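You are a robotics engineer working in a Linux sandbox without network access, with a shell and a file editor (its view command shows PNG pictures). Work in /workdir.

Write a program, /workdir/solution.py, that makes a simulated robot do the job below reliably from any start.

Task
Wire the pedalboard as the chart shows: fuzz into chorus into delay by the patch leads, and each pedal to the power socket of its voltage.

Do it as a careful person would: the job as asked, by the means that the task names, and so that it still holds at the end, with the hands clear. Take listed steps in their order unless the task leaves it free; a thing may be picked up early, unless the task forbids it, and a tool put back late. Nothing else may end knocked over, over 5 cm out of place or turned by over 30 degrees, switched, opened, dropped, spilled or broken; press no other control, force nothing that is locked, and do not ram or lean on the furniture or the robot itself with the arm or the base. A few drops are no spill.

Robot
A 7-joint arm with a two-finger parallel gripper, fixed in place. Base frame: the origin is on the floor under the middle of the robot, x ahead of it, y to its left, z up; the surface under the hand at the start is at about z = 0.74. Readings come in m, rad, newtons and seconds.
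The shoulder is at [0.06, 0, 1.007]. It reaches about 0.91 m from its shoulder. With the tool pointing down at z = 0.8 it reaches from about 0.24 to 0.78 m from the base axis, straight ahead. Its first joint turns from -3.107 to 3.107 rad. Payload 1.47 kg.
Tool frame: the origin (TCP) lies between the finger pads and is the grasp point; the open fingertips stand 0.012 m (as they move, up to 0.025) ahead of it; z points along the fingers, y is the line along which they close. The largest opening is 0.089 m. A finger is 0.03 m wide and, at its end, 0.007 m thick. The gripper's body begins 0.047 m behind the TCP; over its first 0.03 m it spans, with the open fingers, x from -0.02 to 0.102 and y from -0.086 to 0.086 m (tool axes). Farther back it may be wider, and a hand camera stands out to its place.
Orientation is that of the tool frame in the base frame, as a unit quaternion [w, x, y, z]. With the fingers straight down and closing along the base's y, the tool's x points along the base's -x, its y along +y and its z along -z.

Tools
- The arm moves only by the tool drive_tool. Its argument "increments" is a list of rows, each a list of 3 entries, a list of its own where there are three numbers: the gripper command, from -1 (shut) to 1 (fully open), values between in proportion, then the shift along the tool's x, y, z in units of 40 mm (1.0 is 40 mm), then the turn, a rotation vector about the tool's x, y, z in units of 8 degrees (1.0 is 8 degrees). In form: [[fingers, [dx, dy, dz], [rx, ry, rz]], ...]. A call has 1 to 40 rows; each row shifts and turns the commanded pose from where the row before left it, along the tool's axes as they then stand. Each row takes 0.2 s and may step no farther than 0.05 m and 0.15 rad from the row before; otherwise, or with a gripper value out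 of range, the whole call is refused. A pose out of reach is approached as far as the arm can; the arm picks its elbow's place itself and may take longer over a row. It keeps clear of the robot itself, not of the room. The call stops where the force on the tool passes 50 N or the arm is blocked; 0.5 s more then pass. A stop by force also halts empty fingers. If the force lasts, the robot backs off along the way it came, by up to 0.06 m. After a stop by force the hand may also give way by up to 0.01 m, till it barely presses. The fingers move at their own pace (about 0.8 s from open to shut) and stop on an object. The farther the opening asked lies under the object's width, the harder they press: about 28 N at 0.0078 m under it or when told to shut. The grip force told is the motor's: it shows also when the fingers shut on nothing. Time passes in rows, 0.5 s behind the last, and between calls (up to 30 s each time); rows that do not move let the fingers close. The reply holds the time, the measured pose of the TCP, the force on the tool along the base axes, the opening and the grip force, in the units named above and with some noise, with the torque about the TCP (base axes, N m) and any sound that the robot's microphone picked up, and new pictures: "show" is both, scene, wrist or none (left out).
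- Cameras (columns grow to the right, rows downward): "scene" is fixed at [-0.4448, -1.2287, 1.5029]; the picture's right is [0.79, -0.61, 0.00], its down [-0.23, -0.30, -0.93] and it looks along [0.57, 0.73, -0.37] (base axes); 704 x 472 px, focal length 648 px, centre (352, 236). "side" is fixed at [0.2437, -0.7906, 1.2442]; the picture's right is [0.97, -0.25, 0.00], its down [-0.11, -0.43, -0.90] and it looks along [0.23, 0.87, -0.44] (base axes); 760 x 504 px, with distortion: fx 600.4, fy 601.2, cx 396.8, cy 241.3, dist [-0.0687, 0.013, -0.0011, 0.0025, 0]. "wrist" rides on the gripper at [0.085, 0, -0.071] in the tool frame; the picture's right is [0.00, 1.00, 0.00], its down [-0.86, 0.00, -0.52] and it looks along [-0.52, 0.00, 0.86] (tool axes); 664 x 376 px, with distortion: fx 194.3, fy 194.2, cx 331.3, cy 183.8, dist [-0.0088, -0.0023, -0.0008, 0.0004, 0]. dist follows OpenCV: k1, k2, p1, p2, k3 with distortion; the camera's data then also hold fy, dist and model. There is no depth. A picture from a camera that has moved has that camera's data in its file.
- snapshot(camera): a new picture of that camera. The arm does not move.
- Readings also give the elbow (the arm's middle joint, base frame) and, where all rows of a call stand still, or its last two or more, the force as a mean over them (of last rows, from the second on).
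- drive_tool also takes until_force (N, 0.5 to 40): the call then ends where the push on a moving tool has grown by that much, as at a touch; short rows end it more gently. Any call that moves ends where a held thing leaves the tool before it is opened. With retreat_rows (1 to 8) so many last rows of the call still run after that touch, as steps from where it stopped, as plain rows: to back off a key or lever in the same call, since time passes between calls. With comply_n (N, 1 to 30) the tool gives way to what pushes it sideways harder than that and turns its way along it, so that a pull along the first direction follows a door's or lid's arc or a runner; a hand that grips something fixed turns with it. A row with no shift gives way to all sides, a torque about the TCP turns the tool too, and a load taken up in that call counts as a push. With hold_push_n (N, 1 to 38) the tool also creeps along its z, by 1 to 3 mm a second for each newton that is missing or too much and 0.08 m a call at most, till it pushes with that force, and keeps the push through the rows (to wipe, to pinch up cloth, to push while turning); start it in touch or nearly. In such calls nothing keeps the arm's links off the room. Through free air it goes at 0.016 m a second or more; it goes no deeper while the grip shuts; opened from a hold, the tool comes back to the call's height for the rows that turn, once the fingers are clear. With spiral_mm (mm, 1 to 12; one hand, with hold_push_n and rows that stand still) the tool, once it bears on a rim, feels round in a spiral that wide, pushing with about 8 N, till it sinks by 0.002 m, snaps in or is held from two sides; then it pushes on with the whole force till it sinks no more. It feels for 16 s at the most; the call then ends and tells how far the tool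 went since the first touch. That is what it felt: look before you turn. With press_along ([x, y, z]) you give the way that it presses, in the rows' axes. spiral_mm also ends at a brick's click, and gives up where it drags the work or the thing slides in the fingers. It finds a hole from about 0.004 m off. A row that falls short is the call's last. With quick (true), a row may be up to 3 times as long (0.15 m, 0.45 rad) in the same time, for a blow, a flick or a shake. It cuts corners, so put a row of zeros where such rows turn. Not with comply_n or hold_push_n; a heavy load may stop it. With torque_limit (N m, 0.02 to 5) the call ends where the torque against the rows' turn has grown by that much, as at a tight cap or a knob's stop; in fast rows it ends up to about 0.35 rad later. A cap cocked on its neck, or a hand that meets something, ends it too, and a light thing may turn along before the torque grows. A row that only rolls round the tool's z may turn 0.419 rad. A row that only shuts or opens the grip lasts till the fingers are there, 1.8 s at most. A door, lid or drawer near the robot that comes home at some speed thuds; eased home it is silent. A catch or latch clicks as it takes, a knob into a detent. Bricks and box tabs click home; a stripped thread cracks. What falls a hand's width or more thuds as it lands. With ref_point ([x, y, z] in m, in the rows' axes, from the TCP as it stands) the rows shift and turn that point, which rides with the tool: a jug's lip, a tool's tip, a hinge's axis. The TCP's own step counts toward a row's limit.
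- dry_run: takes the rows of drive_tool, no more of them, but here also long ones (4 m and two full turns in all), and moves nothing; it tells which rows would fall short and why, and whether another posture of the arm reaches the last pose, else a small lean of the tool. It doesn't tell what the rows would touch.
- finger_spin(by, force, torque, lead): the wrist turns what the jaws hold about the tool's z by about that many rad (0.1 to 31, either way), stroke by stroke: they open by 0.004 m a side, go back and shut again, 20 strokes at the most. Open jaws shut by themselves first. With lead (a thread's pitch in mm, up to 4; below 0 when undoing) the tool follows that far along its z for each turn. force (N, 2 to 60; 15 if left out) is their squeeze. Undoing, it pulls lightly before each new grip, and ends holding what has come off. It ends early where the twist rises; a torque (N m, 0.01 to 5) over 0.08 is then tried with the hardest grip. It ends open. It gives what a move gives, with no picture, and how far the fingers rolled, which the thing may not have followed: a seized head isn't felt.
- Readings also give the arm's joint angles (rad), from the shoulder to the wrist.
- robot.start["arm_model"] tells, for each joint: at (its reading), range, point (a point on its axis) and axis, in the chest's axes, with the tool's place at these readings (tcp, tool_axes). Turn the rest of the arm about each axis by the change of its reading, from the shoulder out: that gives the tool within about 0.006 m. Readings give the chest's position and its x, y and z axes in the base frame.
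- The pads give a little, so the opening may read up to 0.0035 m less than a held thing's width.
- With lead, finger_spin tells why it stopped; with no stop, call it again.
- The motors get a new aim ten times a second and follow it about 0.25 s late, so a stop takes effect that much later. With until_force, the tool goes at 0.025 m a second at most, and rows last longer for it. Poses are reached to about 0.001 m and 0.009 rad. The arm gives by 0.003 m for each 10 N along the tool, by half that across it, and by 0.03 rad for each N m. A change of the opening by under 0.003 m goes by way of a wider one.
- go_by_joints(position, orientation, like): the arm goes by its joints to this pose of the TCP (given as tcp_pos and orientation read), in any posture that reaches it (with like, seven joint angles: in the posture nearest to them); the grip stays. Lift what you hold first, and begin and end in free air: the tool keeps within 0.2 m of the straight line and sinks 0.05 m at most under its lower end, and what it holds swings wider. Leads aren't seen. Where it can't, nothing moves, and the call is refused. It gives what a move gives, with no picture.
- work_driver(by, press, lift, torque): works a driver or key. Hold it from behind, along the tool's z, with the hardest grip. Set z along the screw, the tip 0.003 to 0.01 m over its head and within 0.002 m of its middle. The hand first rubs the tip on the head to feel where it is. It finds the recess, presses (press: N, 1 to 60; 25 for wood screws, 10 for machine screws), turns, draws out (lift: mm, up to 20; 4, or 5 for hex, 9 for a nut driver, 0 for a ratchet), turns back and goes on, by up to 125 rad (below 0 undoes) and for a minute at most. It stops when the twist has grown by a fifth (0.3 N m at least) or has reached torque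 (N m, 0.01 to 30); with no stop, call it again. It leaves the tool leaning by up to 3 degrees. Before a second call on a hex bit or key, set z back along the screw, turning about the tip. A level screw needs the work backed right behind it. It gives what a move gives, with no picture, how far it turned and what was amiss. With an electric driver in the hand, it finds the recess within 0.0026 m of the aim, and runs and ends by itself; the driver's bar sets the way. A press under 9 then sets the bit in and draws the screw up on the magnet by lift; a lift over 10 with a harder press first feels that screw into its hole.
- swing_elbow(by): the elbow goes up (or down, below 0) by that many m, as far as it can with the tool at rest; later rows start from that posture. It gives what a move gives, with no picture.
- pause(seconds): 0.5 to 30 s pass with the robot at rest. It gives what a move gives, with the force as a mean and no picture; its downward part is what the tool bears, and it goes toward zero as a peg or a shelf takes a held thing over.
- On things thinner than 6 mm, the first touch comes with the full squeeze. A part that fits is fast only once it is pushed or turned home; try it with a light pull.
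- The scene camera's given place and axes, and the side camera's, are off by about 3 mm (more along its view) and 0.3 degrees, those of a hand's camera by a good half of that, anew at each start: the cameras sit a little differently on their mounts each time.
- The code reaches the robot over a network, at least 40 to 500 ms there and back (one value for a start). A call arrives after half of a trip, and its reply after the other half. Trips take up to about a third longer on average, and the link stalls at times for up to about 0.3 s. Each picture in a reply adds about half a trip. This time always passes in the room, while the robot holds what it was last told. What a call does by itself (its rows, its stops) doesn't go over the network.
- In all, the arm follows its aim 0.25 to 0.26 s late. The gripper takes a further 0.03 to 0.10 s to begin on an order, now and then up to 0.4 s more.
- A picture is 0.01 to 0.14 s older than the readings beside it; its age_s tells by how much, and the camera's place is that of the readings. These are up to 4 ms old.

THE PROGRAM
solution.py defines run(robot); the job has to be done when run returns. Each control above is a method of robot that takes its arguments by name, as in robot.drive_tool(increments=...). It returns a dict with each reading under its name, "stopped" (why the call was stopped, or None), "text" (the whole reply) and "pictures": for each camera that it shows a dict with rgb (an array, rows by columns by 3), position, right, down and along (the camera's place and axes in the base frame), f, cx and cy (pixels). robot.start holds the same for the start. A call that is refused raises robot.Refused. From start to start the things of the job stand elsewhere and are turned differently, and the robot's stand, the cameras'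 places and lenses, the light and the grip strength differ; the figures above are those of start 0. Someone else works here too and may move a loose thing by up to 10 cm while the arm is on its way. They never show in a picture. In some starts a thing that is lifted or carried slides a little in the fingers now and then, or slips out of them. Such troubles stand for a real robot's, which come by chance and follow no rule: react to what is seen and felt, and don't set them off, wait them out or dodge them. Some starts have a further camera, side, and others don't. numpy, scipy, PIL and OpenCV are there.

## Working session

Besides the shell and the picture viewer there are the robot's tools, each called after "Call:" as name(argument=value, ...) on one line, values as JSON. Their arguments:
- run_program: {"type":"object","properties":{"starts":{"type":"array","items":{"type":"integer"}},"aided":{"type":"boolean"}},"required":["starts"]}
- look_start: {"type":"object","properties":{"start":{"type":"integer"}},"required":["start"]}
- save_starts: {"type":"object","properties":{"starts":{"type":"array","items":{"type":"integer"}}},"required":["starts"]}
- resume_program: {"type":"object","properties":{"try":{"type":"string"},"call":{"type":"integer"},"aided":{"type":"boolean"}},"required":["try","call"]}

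Start 0 reads:
time: 0.0
tcp_pos: [0.4515, -0.1014, 1.0117]
orientation: [0.001, 0.0, 1.0, 0.0]
wrist_force: [-1.3, -0.1, 0.5]
moment: [-0.03, 0.0, 0.03]
opening: 0.089
grip_force: 0.0
joint angles: [-0.73, -0.272, 0.428, 2.168, 0.12, 1.223, 2.784]
elbow: [0.0495, 0.0375, 1.2993]
chest position: [-0.0, -0.0001, 1.0068]
chest axes: [[1.0, 0.0004, 0.0], [-0.0004, 1.0, 0.0], [0.0, 0.0, 1.0]]
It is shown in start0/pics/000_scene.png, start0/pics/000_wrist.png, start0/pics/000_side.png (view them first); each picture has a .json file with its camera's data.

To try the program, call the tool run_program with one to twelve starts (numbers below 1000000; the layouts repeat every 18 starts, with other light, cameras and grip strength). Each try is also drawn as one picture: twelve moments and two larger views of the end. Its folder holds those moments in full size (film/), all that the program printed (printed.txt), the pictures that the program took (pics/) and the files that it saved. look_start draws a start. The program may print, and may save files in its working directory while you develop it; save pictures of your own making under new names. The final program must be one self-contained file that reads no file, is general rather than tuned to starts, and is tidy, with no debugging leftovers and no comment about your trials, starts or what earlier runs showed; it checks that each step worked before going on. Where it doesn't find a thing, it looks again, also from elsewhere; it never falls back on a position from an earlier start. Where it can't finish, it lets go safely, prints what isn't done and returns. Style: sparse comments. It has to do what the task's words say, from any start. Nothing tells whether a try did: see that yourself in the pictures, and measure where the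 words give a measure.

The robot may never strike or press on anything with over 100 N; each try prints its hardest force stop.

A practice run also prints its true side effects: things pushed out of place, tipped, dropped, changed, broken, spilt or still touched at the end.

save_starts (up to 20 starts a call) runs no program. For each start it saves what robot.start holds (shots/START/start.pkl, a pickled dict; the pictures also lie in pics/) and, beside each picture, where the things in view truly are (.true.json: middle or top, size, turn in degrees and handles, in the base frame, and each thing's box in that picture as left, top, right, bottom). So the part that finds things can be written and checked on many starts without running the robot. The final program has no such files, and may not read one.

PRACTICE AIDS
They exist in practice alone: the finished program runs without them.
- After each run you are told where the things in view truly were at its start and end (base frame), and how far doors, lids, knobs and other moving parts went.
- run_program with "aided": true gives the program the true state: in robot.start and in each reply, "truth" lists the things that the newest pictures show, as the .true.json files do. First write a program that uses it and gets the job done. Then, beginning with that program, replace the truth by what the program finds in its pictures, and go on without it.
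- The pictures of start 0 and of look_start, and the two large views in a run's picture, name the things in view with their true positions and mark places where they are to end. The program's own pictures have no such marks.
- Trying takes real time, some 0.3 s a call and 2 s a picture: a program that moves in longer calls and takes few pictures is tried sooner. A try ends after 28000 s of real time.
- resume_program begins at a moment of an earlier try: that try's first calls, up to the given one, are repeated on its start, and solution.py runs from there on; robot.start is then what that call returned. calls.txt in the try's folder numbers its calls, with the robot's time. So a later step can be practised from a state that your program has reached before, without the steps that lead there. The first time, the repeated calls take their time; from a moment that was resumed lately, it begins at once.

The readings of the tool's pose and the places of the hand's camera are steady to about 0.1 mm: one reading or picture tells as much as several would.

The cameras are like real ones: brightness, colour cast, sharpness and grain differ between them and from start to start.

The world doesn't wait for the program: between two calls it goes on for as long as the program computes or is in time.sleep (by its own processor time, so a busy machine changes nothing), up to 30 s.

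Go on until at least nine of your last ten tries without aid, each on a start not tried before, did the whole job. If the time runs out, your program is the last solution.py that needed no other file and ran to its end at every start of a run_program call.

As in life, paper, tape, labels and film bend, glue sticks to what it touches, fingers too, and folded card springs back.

```bash
cd /workdir; ls -laR . | head -50; cat start0/pics/*.json; nproc; free -g; python3 -c "import cv2, scipy, numpy; print(cv2.__version__, scipy.__version__, numpy.__version__)"; pip list 2>/dev/null
```

```text
.:
total 16
drwxr-xr-x  4 agent agent 4096 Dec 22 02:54 .
drwxr-xr-x 22 root  root  4096 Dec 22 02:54 ..
drwxr-xr-x  2 agent agent 4096 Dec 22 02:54 pics
drwxr-xr-x  3 agent agent 4096 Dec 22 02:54 start0

./pics:
total 8
drwxr-xr-x 2 agent agent 4096 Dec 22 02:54 .
drwxr-xr-x 4 agent agent 4096 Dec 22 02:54 ..

./start0:
total 12
drwxr-xr-x 3 agent agent 4096 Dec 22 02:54 .
drwxr-xr-x 4 agent agent 4096 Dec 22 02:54 ..
drwxr-xr-x 2 agent agent 4096 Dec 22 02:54 pics

./start0/pics:
total 1316
drwxr-xr-x 2 agent agent   4096 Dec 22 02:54 .
drwxr-xr-x 3 agent agent   4096 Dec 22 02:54 ..
-rw-r--r-- 1 agent agent    200 Jan  1  1970 000_scene.json
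-rw-r--r-- 1 agent agent 480037 Jan  1  1970 000_scene.png
-rw-r--r-- 1 agent agent    276 Jan  1  1970 000_side.json
-rw-r--r-- 1 agent agent 501969 Jan  1  1970 000_side.png
-rw-r--r-- 1 agent agent    275 Jan  1  1970 000_wrist.json
-rw-r--r-- 1 agent agent 338554 Jan  1  1970 000_wrist.png
{"position": [-0.4448, -1.2287, 1.5029], "right": [0.7916, -0.6111, 0.0], "down": [-0.2289, -0.2965, -0.9272], "along": [0.5666, 0.7339, -0.3746], "f": 648.4, "cx": 352.0, "cy": 236.0, "age_s": 0.046}{"position": [0.2437, -0.7906, 1.2442], "right": [0.968, -0.2511, 0.0], "down": [-0.1106, -0.4263, -0.8978], "along": [0.2255, 0.8691, -0.4404], "f": 600.4, "cx": 396.8, "cy": 241.3, "fy": 601.2, "dist": [-0.0687, 0.013, -0.0011, 0.0025, 0], "model": "radial", "age_s": 0.021}{"position": [0.3661, -0.1018, 1.0823], "right": [-0.0009, 1.0, -0.0001], "down": [0.855, 0.0008, 0.5187], "along": [0.5187, 0.0004, -0.855], "f": 194.3, "cx": 331.3, "cy": 183.8, "fy": 194.2, "dist": [-0.0088, -0.0023, -0.0008, 0.0004, 0], "model": "radial", "age_s": 0.036}2
               total        used        free      shared  buff/cache   available
Mem:               3           0           3           0           0           3
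Swap:              0           0           0
4.12.0 1.16.1 2.3.5
```

View /workdir/start0/pics/000_scene.png

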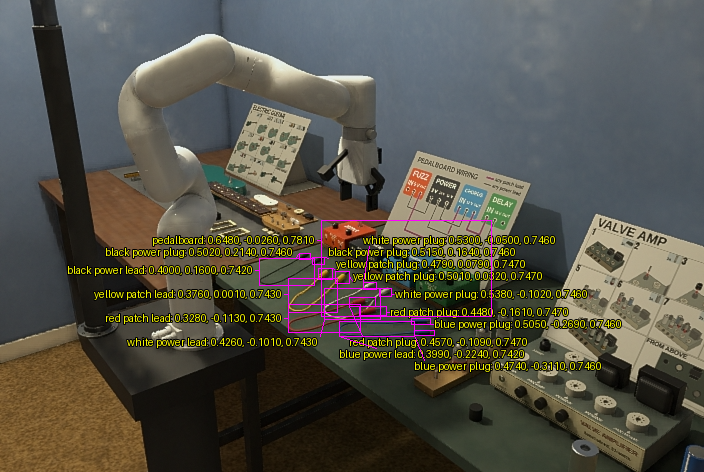

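View /workdir/start0/pics/000_wrist.png

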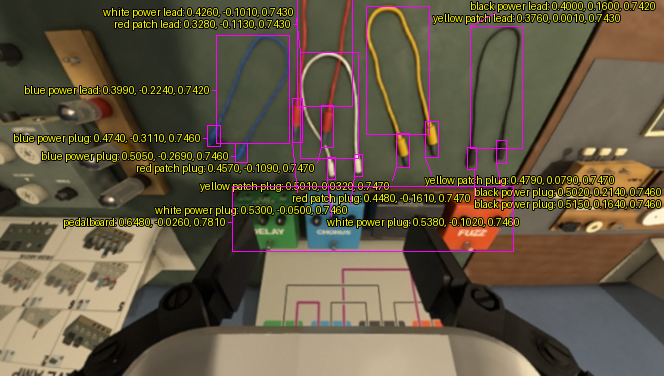

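View /workdir/start0/pics/000_side.png

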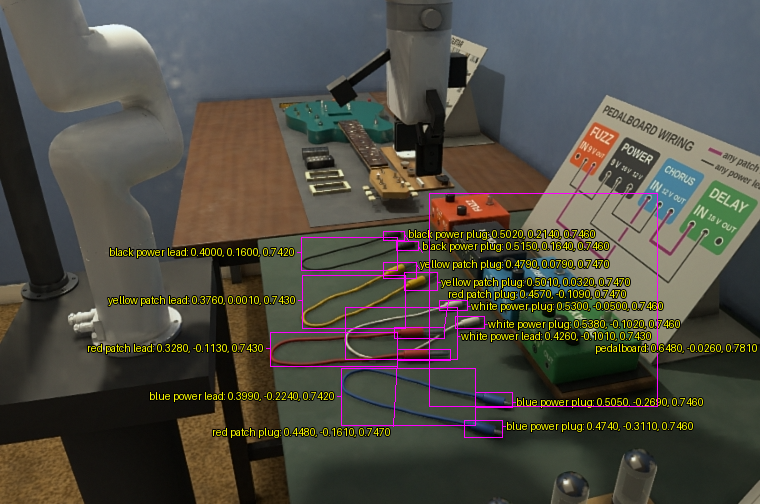

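Call:
save_starts(starts=[0,1,2,3,4,5,6,7,8,9,10,11,12,13,14,15,16,17])

```text
shots/0: start.pkl, pics/000_scene.true.json, pics/000_wrist.true.json, pics/000_side.true.json
shots/1: start.pkl, pics/000_scene.true.json, pics/000_wrist.true.json, pics/000_side.true.json
shots/2: start.pkl, pics/000_scene.true.json, pics/000_wrist.true.json, pics/000_side.true.json
shots/3: start.pkl, pics/000_scene.true.json, pics/000_wrist.true.json, pics/000_side.true.json
shots/4: start.pkl, pics/000_scene.true.json, pics/000_wrist.true.json, pics/000_side.true.json
shots/5: start.pkl, pics/000_scene.true.json, pics/000_wrist.true.json, pics/000_side.true.json
shots/6: start.pkl, pics/000_scene.true.json, pics/000_wrist.true.json, pics/000_side.true.json
shots/7: start.pkl, pics/000_scene.true.json, pics/000_wrist.true.json, pics/000_side.true.json
shots/8: start.pkl, pics/000_scene.true.json, pics/000_wrist.true.json, pics/000_side.true.json
shots/9: start.pkl, pics/000_scene.true.json, pics/000_wrist.true.json, pics/000_side.true.json
shots/10: start.pkl, pics/000_scene.true.json, pics/000_wrist.true.json, pics/000_side.true.json
shots/11: start.pkl, pics/000_scene.true.json, pics/000_wrist.true.json, pics/000_side.true.json
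shots/12: start.pkl, pics/000_scene.true.json, pics/000_wrist.true.json, pics/000_side.true.json
shots/13: start.pkl, pics/000_scene.true.json, pics/000_wrist.true.json, pics/000_side.true.json
shots/14: start.pkl, pics/000_scene.true.json, pics/000_wrist.true.json, pics/000_side.true.json
shots/15: start.pkl, pics/000_scene.true.json, pics/000_wrist.true.json, pics/000_side.true.json
shots/16: start.pkl, pics/000_scene.true.json, pics/000_wrist.true.json, pics/000_side.true.json
shots/17: start.pkl, pics/000_scene.true.json, pics/000_wrist.true.json, pics/000_side.true.json
```

```bash
cd /workdir; ls shots/0 shots/0/pics; cat shots/0/pics/000_wrist.true.json; echo; python3 -c "
import pickle, pprint
d=pickle.load(open('shots/0/start.pkl','rb'))
for k,v in d.items():
    if k=='pictures':
        for c,p in v.items(): print(c,{kk:(vv if kk!='rgb' else vv.shape) for kk,vv in p.items()})
    else: print(k, v)
"
```

```text
shots/0:
pics
start.pkl

shots/0/pics:
000_scene.json
000_scene.png
000_scene.true.json
000_side.json
000_side.png
000_side.true.json
000_wrist.json
000_wrist.png
000_wrist.true.json
{"time_s": 0.0, "things": [{"name": "yellow patch lead", "centre": [0.376, 0.001, 0.743], "corners": [[0.302, -0.016, 0.742], [0.315, -0.049, 0.742], [0.47, 0.017, 0.747], [0.448, 0.064, 0.747]], "top_z": 0.747, "box": [366, 6, 429, 134]}, {"name": "yellow patch plug", "centre": [0.479, 0.079, 0.747], "size": [0.014, 0.014, 0.072], "yaw": -64.0, "tilt": 90, "foot_top_z": [0.74, 0.754], "box": [425, 121, 438, 157]}, {"name": "yellow patch plug", "centre": [0.501, 0.032, 0.747], "size": [0.014, 0.014, 0.072], "yaw": -64.0, "tilt": 90, "foot_top_z": [0.74, 0.754], "box": [396, 133, 409, 167]}, {"name": "red patch lead", "centre": [0.328, -0.113, 0.743], "corners": [[0.249, -0.118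, 0.742], [0.414, -0.155, 0.747], [0.423, -0.103, 0.747], [0.259, -0.084, 0.742]], "top_z": 0.747, "box": [297, -30, 352, 106]}, {"name": "red patch plug", "centre": [0.457, -0.109, 0.747], "size": [0.014, 0.014, 0.072], "yaw": -100.0, "tilt": 90, "foot_top_z": [0.74, 0.755], "box": [321, 105, 333, 147]}, {"name": "red patch plug", "centre": [0.448, -0.161, 0.747], "size": [0.014, 0.014, 0.072], "yaw": -100.0, "tilt": 90, "foot_top_z": [0.74, 0.754], "box": [292, 98, 302, 142]}, {"name": "black power lead", "centre": [0.4, 0.16, 0.742], "corners": [[0.322, 0.159, 0.742], [0.334, 0.124, 0.742], [0.495, 0.159, 0.746], [0.482, 0.209, 0.746]], "top_z": 0.746, "box": [470, 26, 522, 148]}, {"name": "black power plug", "centre": [0.502, 0.214, 0.746], "size": [0.012, 0.012, 0.046], "yaw": -75.0, "tilt": 90, "foot_top_z": [0.74, 0.752], "box": [496, 140, 506, 163]}, {"name": "black power plug", "centre": [0.515, 0.164, 0.746], "size": [0.012, 0.012, 0.046], "yaw": -75.0, "tilt": 90, "foot_top_z": [0.74, 0.752], "box": [467, 147, 476, 169]}, {"name": "white power lead", "centre": [0.426, -0.101, 0.743], "corners": [[0.36, -0.084, 0.746], [0.37, -0.14, 0.742], [0.517, -0.105, 0.746], [0.509, -0.054, 0.746]], "top_z": 0.746, "box": [300, 52, 358, 158]}, {"name": "white power plug", "centre": [0.53, -0.05, 0.746], "size": [0.012, 0.012, 0.046], "yaw": -81.0, "tilt": 90, "foot_top_z": [0.74, 0.752], "box": [354, 154, 362, 176]}, {"name": "white power plug", "centre": [0.538, -0.102, 0.746], "size": [0.012, 0.012, 0.046], "yaw": -81.0, "tilt": 90, "foot_top_z": [0.74, 0.752], "box": [327, 157, 335, 179]}, {"name": "blue power lead", "centre": [0.399, -0.224, 0.742], "corners": [[0.331, -0.198, 0.742], [0.457, -0.299, 0.746], [0.488, -0.257, 0.746], [0.354, -0.166, 0.742]], "top_z": 0.746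, "box": [216, 35, 289, 143]}, {"name": "blue power plug", "centre": [0.505, -0.269, 0.746], "size": [0.012, 0.012, 0.046], "yaw": -126.0, "tilt": 90, "foot_top_z": [0.74, 0.752], "box": [235, 143, 247, 162]}, {"name": "blue power plug", "centre": [0.474, -0.311, 0.746], "size": [0.012, 0.012, 0.046], "yaw": -126.0, "tilt": 90, "foot_top_z": [0.74, 0.752], "box": [207, 125, 220, 146]}, {"name": "pedalboard", "centre": [0.648, -0.026, 0.781], "size": [0.55, 0.137, 0.082], "yaw": -90.0, "tilt": 0, "foot_top_z": [0.74, 0.822], "box": [232, 186, 513, 251]}]}
stopped None
text time: 0.0
tcp_pos: [0.4515, -0.1014, 1.0117]
orientation: [0.001, 0.0, 1.0, 0.0]
wrist_force: [-1.3, -0.1, 0.5]
moment: [-0.03, 0.0, 0.03]
opening: 0.089
grip_force: 0.0
joint angles: [-0.73, -0.272, 0.428, 2.168, 0.12, 1.223, 2.784]
elbow: [0.0495, 0.0375, 1.2993]
chest position: [-0.0, -0.0001, 1.0068]
chest axes: [[1.0, 0.0004, 0.0], [-0.0004, 1.0, 0.0], [0.0, 0.0, 1.0]]
time 0.0
tcp_pos [0.4515, -0.1014, 1.0117]
orientation [0.001, 0.0, 1.0, 0.0]
wrist_force [-1.3, -0.1, 0.5]
moment [-0.03, 0.0, 0.03]
opening 0.089
grip_force 0.0
joint angles [-0.73, -0.272, 0.428, 2.168, 0.12, 1.223, 2.784]
elbow [0.0495, 0.0375, 1.2993]
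chest position [-0.0, -0.0001, 1.0068]
chest axes [[1.0, 0.0004, 0.0], [-0.0004, 1.0, 0.0], [0.0, 0.0, 1.0]]
scene {'position': array([-0.4448, -1.2287,  1.5029]), 'right': array([ 0.7916, -0.6111,  0.    ]), 'down': array([-0.2289, -0.2965, -0.9272]), 'along': array([ 0.5666,  0.7339, -0.3746]), 'f': 648.4, 'cx': 352.0, 'cy': 236.0, 'age_s': 0.046, 'rgb': (472, 704, 3)}
wrist {'position': array([ 0.3661, -0.1018,  1.0823]), 'right': array([-9.e-04,  1.e+00, -1.e-04]), 'down': array([8.550e-01, 8.000e-04, 5.187e-01]), 'along': array([ 5.187e-01,  4.000e-04, -8.550e-01]), 'f': 194.3, 'cx': 331.3, 'cy': 183.8, 'fy': 194.2, 'dist': array([-0.0088, -0.0023, -0.0008,  0.0004,  0.    ]), 'model': 'radial', 'age_s': 0.036, 'rgb': (376, 664, 3)}
side {'position': array([ 0.2437, -0.7906,  1.2442]), 'right': array([ 0.968 , -0.2511,  0.    ]), 'down': array([-0.1106, -0.4263, -0.8978]), 'along': array([ 0.2255,  0.8691, -0.4404]), 'f': 600.4, 'cx': 396.8, 'cy': 241.3, 'fy': 601.2, 'dist': array([-0.0687,  0.013 , -0.0011,  0.0025,  0.    ]), 'model': 'radial', 'age_s': 0.021, 'rgb': (504, 760, 3)}
arm_model {'at': [-0.73025, -0.2721, 0.42813, 2.16735, 0.11956, 1.22382, 2.7845], 'range': [[-3.05433, 3.05433], [-2.02458, 2.05949], [-3.05433, 3.05433], [-0.05236, 3.15905], [-3.05433, 3.05433], [-1.65806, 3.10669], [-3.05433, 3.05433]], 'point': [[0.06, 0.0, 0.0], [0.06, 0.0, 0.0], [0.0013, 0.0525, 0.2822], [0.0502, 0.0381, 0.2951], [0.3798, -0.0749, 0.2514], [0.3798, -0.0749, 0.2514], [0.4511, -0.1014, 0.1545]], 'axis': [[0.0, 0.0, 1.0], [0.6671, 0.745, 0.0], [-0.2002, 0.1793, 0.9632], [0.3089, 0.9445, -0.1116], [0.8817, -0.3284, -0.3389], [0.3493, 0.937, 0.0007], [0.0015, 0.0002, -1.0]], 'slides': [False, False, False, False, False, False, False], 'tcp': [0.4514, -0.1014, 0.0047],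 'tool_axes': [[-1.0, -0.0004, -0.0015], [-0.0004, 1.0, 0.0002], [0.0015, 0.0002, -1.0]]}
```

```bash
cd /workdir; python3 -c "
import pickle, json, numpy as np
for s in range(18):
    d=pickle.load(open(f'shots/{s}/start.pkl','rb'))
    print(s, d['tcp_pos'], d['orientation'], {c:(p['rgb'].shape, p['f'], np.round(p['position'],2).tolist()) for c,p in d['pictures'].items()}, d.get('chest_position'))
"
```

```text
0 [0.4515, -0.1014, 1.0117] [0.001, 0.0, 1.0, 0.0] {'scene': ((472, 704, 3), 648.4, [-0.44, -1.23, 1.5]), 'wrist': ((376, 664, 3), 194.3, [0.37, -0.1, 1.08]), 'side': ((504, 760, 3), 600.4, [0.24, -0.79, 1.24])} None
1 [0.4579, 0.0659, 1.0137] [0.0, 0.0, 1.0, 0.0] {'scene': ((472, 704, 3), 648.4, [-0.27, -0.72, 1.53]), 'wrist': ((376, 664, 3), 194.3, [0.37, 0.07, 1.08]), 'side': ((504, 760, 3), 586.5, [0.08, 0.7, 1.26])} None
2 [0.3889, 0.0444, 1.0582] [0.0, 0.0, 1.0, 0.0] {'scene': ((472, 704, 3), 569.5, [0.57, -0.44, 1.22]), 'wrist': ((376, 664, 3), 194.3, [0.3, 0.04, 1.13]), 'side': ((504, 760, 3), 660.2, [0.75, -1.13, 1.47])} None
3 [0.4026, 0.185, 1.0698] [0.0, 0.0, 1.0, 0.0] {'scene': ((472, 704, 3), 648.4, [0.43, -0.44, 1.11]), 'wrist': ((376, 664, 3), 194.3, [0.32, 0.18, 1.14]), 'side': ((504, 760, 3), 660.2, [-0.74, 0.39, 1.18])} None
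4 [0.1756, 0.3164, 1.1106] [0.0, 0.0, 1.0, 0.0] {'scene': ((472, 704, 3), 648.4, [0.5, -0.38, 1.14]), 'wrist': ((376, 664, 3), 194.3, [0.09, 0.32, 1.18]), 'side': ((504, 760, 3), 639.0, [-0.43, 0.55, 1.18])} None
5 [0.3935, 0.3498, 1.0294] [0.0, 0.0, 1.0, 0.0] {'scene': ((472, 704, 3), 598.0, [0.5, -0.4, 1.21]), 'wrist': ((376, 664, 3), 194.3, [0.31, 0.35, 1.1]), 'side': ((504, 760, 3), 660.2, [0.67, -1.08, 1.47])} None
6 [0.1138, 0.5115, 1.1002] [0.0, 0.0, 1.0, 0.0] {'scene': ((472, 704, 3), 622.5, [0.42, -0.33, 1.12]), 'wrist': ((376, 664, 3), 194.3, [0.03, 0.51, 1.17]), 'side': ((504, 760, 3), 660.2, [-0.46, 0.63, 1.25])} None
7 [0.3772, 0.1058, 1.0654] [0.0, 0.0, 1.0, 0.0] {'scene': ((472, 704, 3), 534.5, [-0.3, 0.39, 1.44]), 'wrist': ((376, 664, 3), 194.3, [0.29, 0.11, 1.14]), 'side': ((504, 760, 3), 660.2, [0.52, -0.74, 1.22])} None
8 [0.4584, 0.0653, 1.0145] [0.0, 0.0, 1.0, 0.0] {'scene': ((472, 704, 3), 648.4, [-0.66, 0.4, 1.6]), 'wrist': ((376, 664, 3), 194.3, [0.37, 0.06, 1.09]), 'side': ((504, 760, 3), 660.2, [0.71, -0.72, 1.24])} None
9 [0.3886, 0.096, 1.0734] [0.0, 0.0, 1.0, 0.0] {'scene': ((472, 704, 3), 648.4, [0.43, -0.8, 1.27]), 'wrist': ((376, 664, 3), 194.3, [0.3, 0.1, 1.14]), 'side': ((504, 760, 3), 615.2, [-0.26, 0.85, 1.14])} None
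10 [0.4246, -0.007, 1.1111] [0.0, 0.0, 1.0, 0.0] {'scene': ((472, 704, 3), 631.3, [0.6, -0.43, 1.22]), 'wrist': ((376, 664, 3), 194.3, [0.34, -0.01, 1.18]), 'side': ((504, 760, 3), 616.8, [-0.36, 0.54, 1.22])} None
11 [0.3985, 0.2353, 1.0603] [0.0, 0.0, 1.0, 0.0] {'scene': ((472, 704, 3), 648.4, [0.33, -0.28, 1.43]), 'wrist': ((376, 664, 3), 194.3, [0.31, 0.24, 1.13]), 'side': ((504, 760, 3), 660.2, [-0.71, 0.76, 1.39])} None
12 [0.0799, 0.4754, 1.0663] [0.0, 0.0, 1.0, 0.0] {'scene': ((472, 704, 3), 610.6, [0.33, -0.26, 1.4]), 'wrist': ((376, 664, 3), 194.3, [-0.0, 0.48, 1.14]), 'side': ((504, 760, 3), 592.9, [-0.4, 0.7, 1.17])} None
13 [0.4554, 0.0814, 1.0142] [0.0, 0.0, 1.0, 0.0] {'scene': ((472, 704, 3), 635.1, [-0.05, -0.51, 1.43]), 'wrist': ((376, 664, 3), 194.3, [0.37, 0.08, 1.09]), 'side': ((504, 760, 3), 651.2, [0.09, 0.67, 1.13])} None
14 [0.107, 0.4326, 1.0058] [0.0, 0.0, 1.0, 0.0] {'scene': ((472, 704, 3), 648.4, [0.39, -0.71, 1.37]), 'wrist': ((376, 664, 3), 194.3, [0.02, 0.43, 1.08]), 'side': ((504, 760, 3), 605.9, [-0.37, 0.67, 1.24])} None
15 [0.078, 0.4642, 1.0131] [0.0, 0.0, 1.0, 0.0] {'scene': ((472, 704, 3), 587.5, [0.37, -0.46, 1.16]), 'wrist': ((376, 664, 3), 194.3, [-0.01, 0.46, 1.08]), 'side': ((504, 760, 3), 660.2, [0.4, -1.19, 1.36])} None
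16 [0.2084, 0.3586, 1.1108] [0.0, 0.0, 1.0, 0.0] {'scene': ((472, 704, 3), 635.6, [0.61, -0.33, 1.25]), 'wrist': ((376, 664, 3), 194.3, [0.12, 0.36, 1.18]), 'side': ((504, 760, 3), 660.2, [0.8, -1.0, 1.53])} None
17 [0.2429, 0.4391, 1.0052] [0.0, 0.0, 1.0, 0.0] {'scene': ((472, 704, 3), 539.1, [0.44, -0.3, 1.39]), 'wrist': ((376, 664, 3), 194.3, [0.16, 0.44, 1.08]), 'side': ((504, 760, 3), 660.2, [0.84, -1.12, 1.2])} None
```

```bash
cd /workdir; mkdir -p tmp; cat > mont.py <<'E'
import sys, cv2, numpy as np
def mont(files, out, cols=3, scale=1.0):
    ims=[cv2.imread(f) if isinstance(f,str) else f for f in files]
    h=max(i.shape[0] for i in ims); w=max(i.shape[1] for i in ims)
    rows=(len(ims)+cols-1)//cols
    M=np.zeros((rows*h,cols*w,3),np.uint8)
    for k,i in enumerate(ims):
        r,c=divmod(k,cols); M[r*h:r*h+i.shape[0],c*w:c*w+i.shape[1]]=i
    if scale!=1: M=cv2.resize(M,None,fx=scale,fy=scale,interpolation=cv2.INTER_CUBIC if scale>1 else cv2.INTER_AREA)
    cv2.imwrite(out,M)
if __name__=='__main__':
    mont(sys.argv[4:], sys.argv[1], int(sys.argv[2]), float(sys.argv[3]))
E
python3 mont.py tmp/w0.png 3 1 $(for s in 0 1 2 3 4 5 6 7 8; do echo shots/$s/pics/000_wrist.png; done)
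python3 mont.py tmp/w1.png 3 1 $(for s in 9 10 11 12 13 14 15 16 17; do echo shots/$s/pics/000_wrist.png; done)
python3 mont.py tmp/s0.png 3 0.95 $(for s in 0 1 2 3 4 5 6 7 8; do echo shots/$s/pics/000_scene.png; done)
python3 mont.py tmp/s1.png 3 0.95 $(for s in 9 10 11 12 13 14 15 16 17; do echo shots/$s/pics/000_scene.png; done)
python3 mont.py tmp/d0.png 3 0.9 $(for s in 0 1 2 3 4 5 6 7 8; do echo shots/$s/pics/000_side.png; done)

```

```text
(no output)
```

View /workdir/tmp/w0.png

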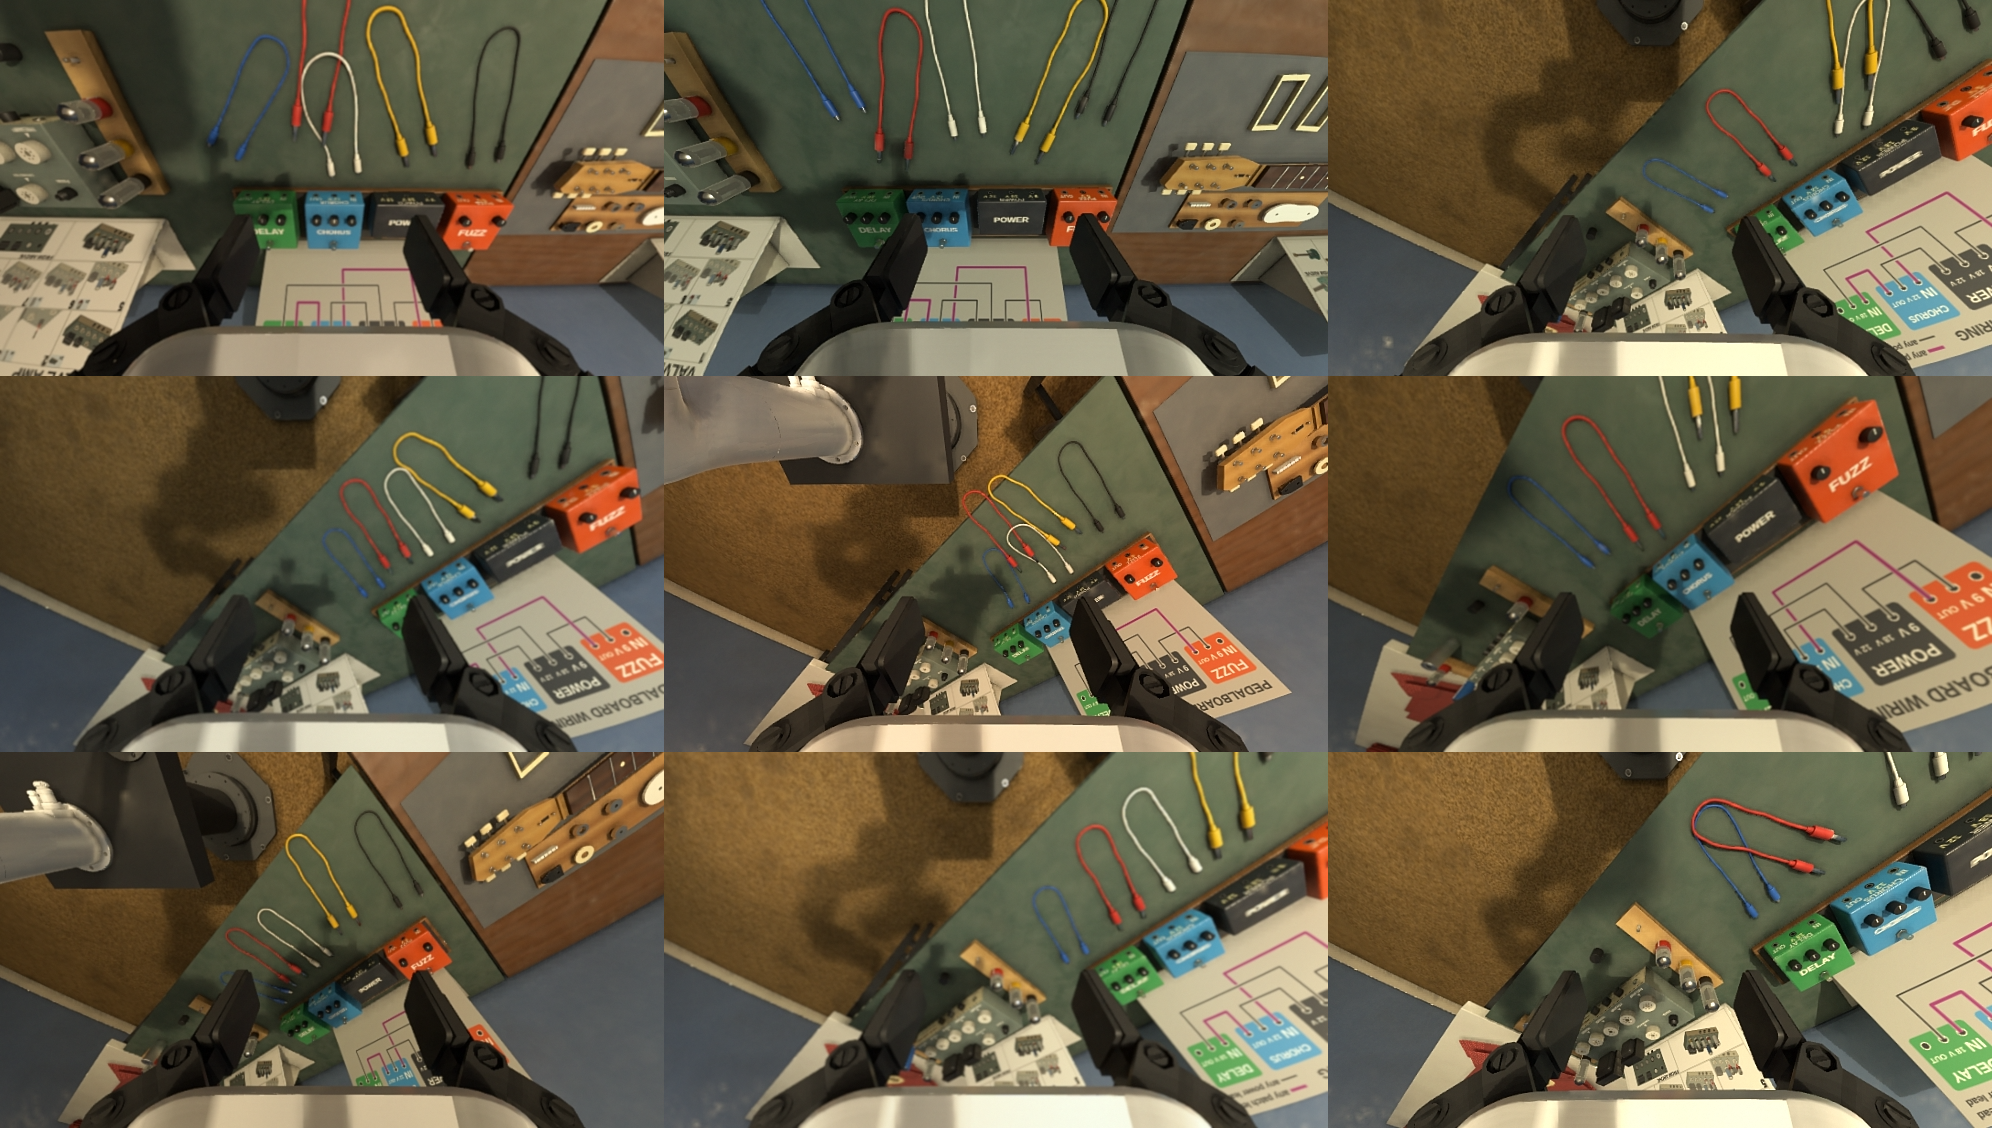

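View /workdir/tmp/s0.png

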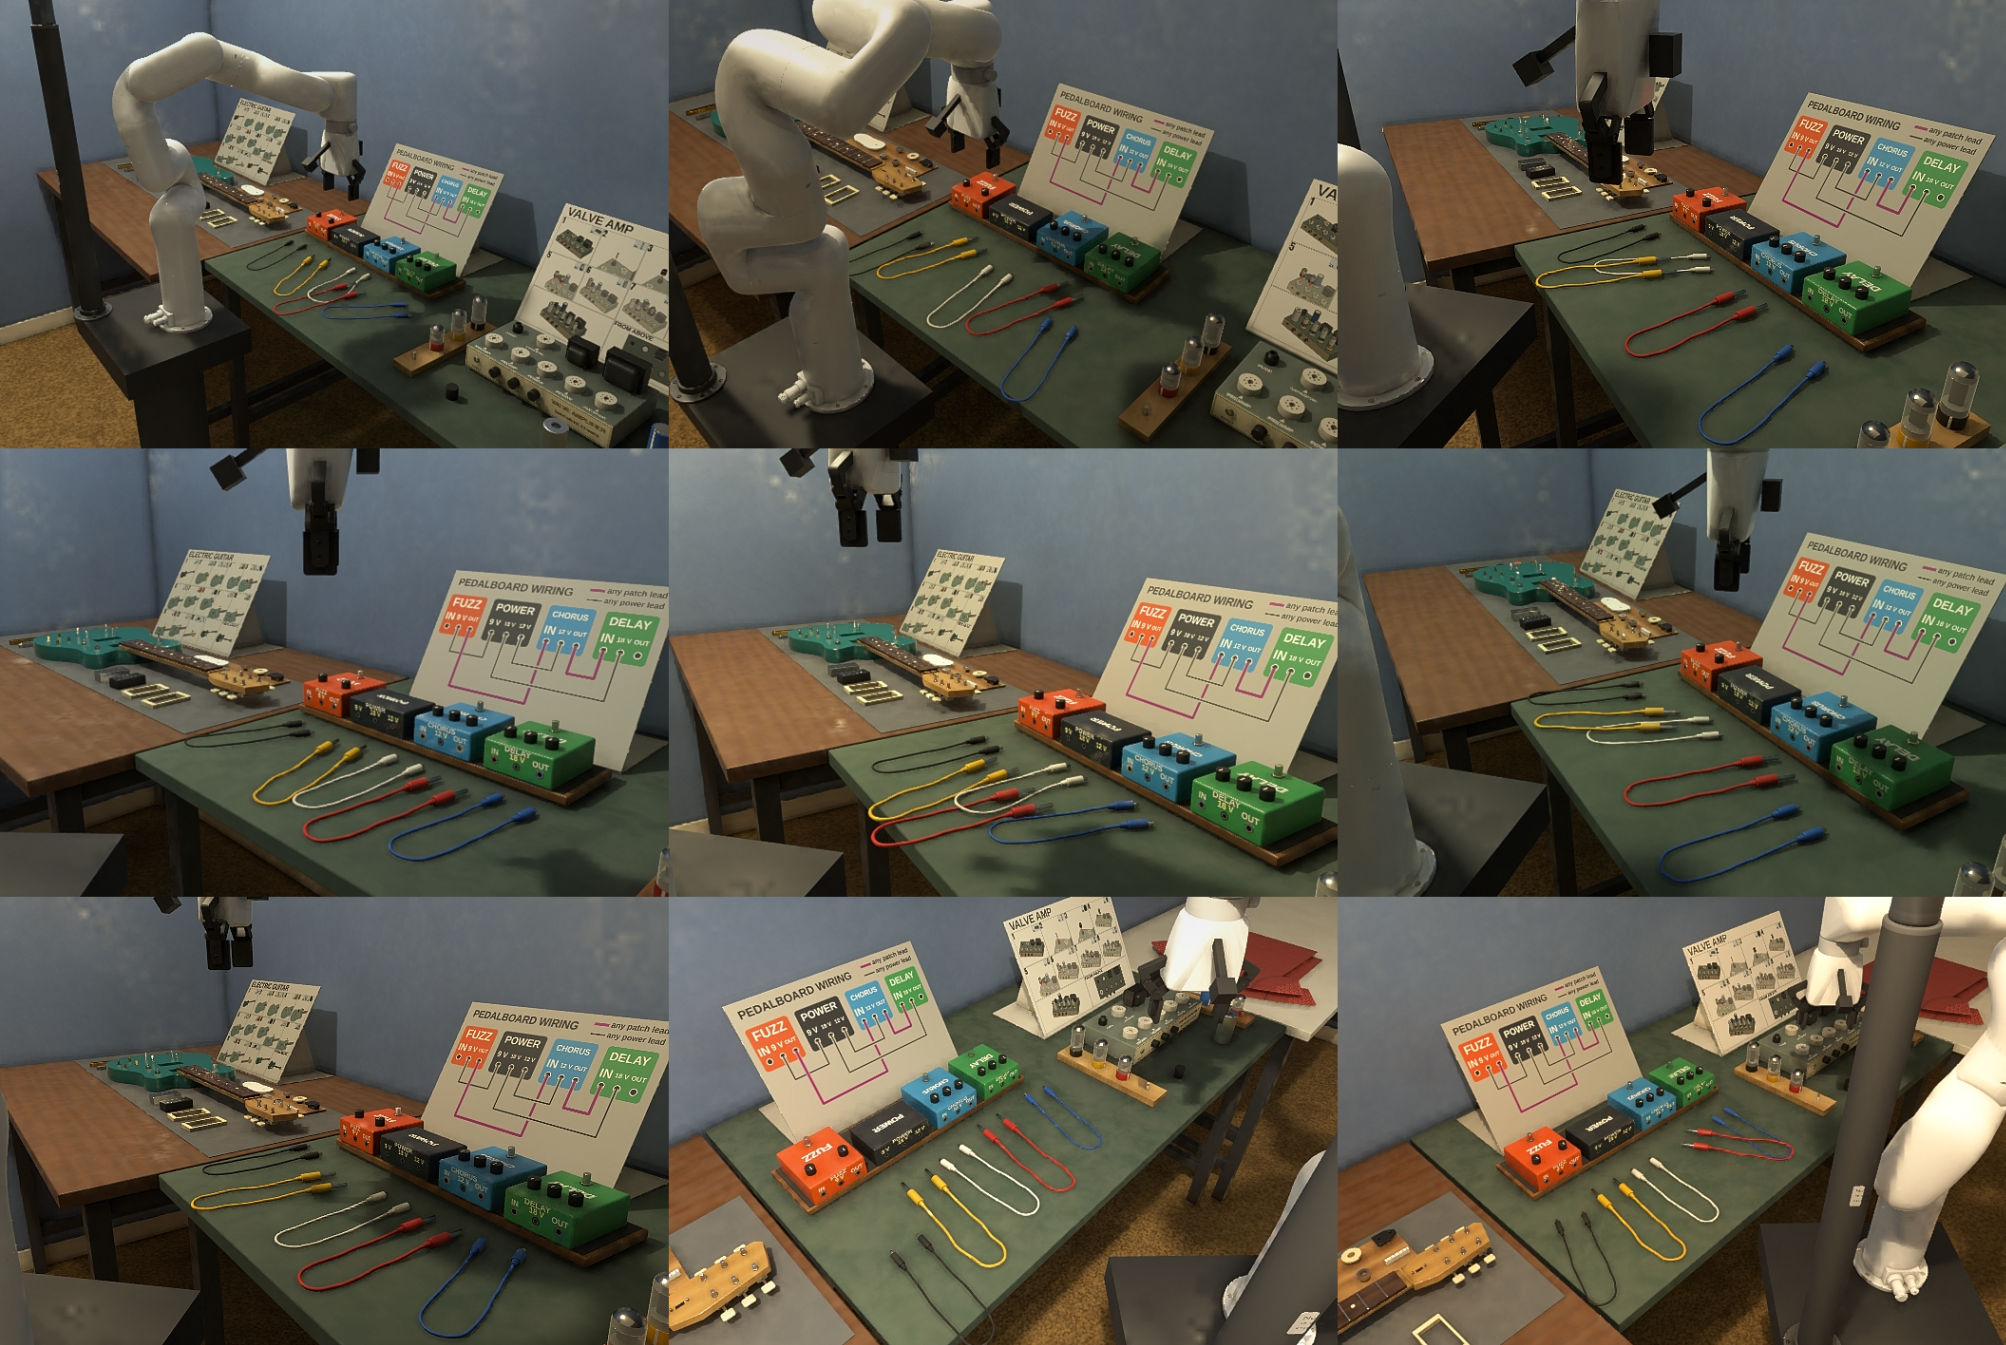

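View /workdir/tmp/s1.png

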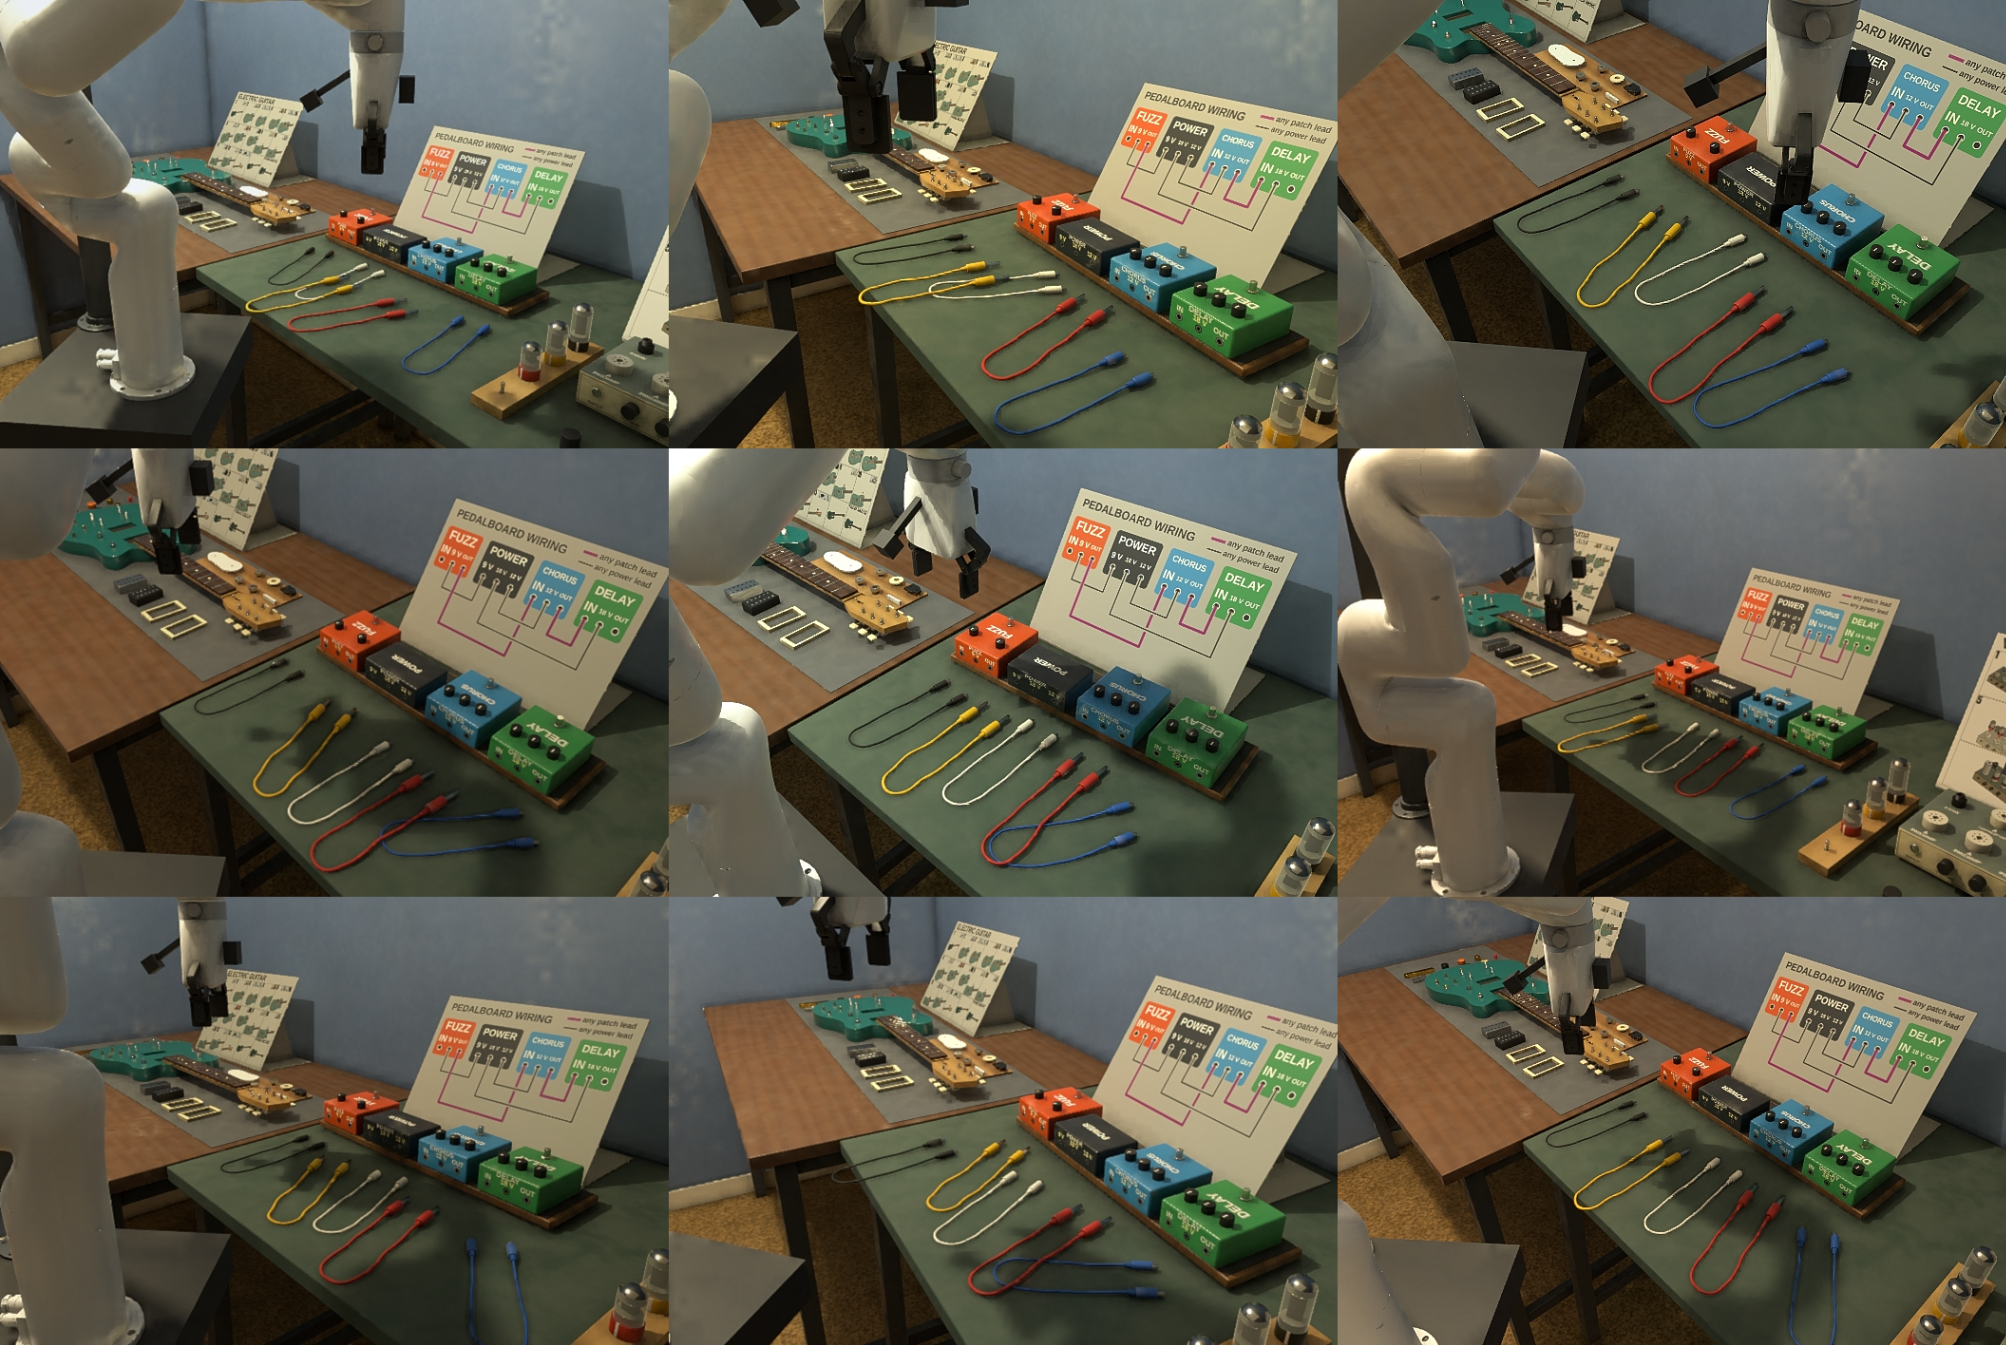

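```bash
cd /workdir; python3 -c "
import pickle, json, numpy as np
for s in range(18):
    th={}
    best=None
    for c in ['scene','side','wrist']:
        t=json.load(open(f'shots/{s}/pics/000_{c}.true.json'))['things']
        if best is None or len(t)>len(best): best=t
    b=[t for t in best if t['name']=='pedalboard'][0]
    a=np.radians(b['yaw']+90); f=np.array([np.cos(a),np.sin(a)]); l=np.array([-f[1],f[0]])
    print(s,'board',b['centre'],b['size'],b['yaw'], len(best), set(t['name'] for t in best if 'plug' not in t['name'] and 'lead' not in t['name']))
    out=[]
    for t in best:
        if 'plug' in t['name']:
            d=np.array(t['centre'][:2])-b['centre'][:2]
            out.append('%s(%.3f,%.3f,%.3f,%d,%d)'%(t['name'][:3],d@f,d@l,t['centre'][2],(t['yaw']-b['yaw']+180)%360-180,t['tilt']))
    print('   ',' '.join(out))
"
```

```text
0 board [0.648, -0.026, 0.781] [0.55, 0.137, 0.082] -90.0 16 {'pedalboard'}
    yel(-0.169,0.105,0.747,26,90) yel(-0.147,0.058,0.747,26,90) red(-0.191,-0.083,0.747,-10,90) red(-0.200,-0.135,0.747,-10,90) bla(-0.146,0.240,0.746,15,90) bla(-0.133,0.190,0.746,15,90) whi(-0.118,-0.024,0.746,9,90) whi(-0.110,-0.076,0.746,9,90) blu(-0.143,-0.243,0.746,-36,90) blu(-0.174,-0.285,0.746,-36,90)
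1 board [0.649, 0.026, 0.781] [0.55, 0.137, 0.082] -90.0 16 {'pedalboard'}
    yel(-0.149,0.129,0.747,-19,90) yel(-0.168,0.081,0.747,-21,90) red(-0.135,-0.125,0.747,-18,90) red(-0.151,-0.175,0.747,-18,90) bla(-0.210,0.231,0.746,-9,90) bla(-0.222,0.182,0.746,-13,90) whi(-0.190,0.015,0.746,6,90) whi(-0.184,-0.036,0.746,6,90) blu(-0.231,-0.186,0.746,15,90) blu(-0.217,-0.236,0.746,15,90)Traceback (most recent call last):
  File "<string>", line 9, in <module>
    b=[t for t in best if t['name']=='pedalboard'][0]
      ~~~~~~~~~~~~~~~~~~~~~~~~~~~~~~~~~~~~~~~~~~~~^^^
IndexError: list index out of range
```

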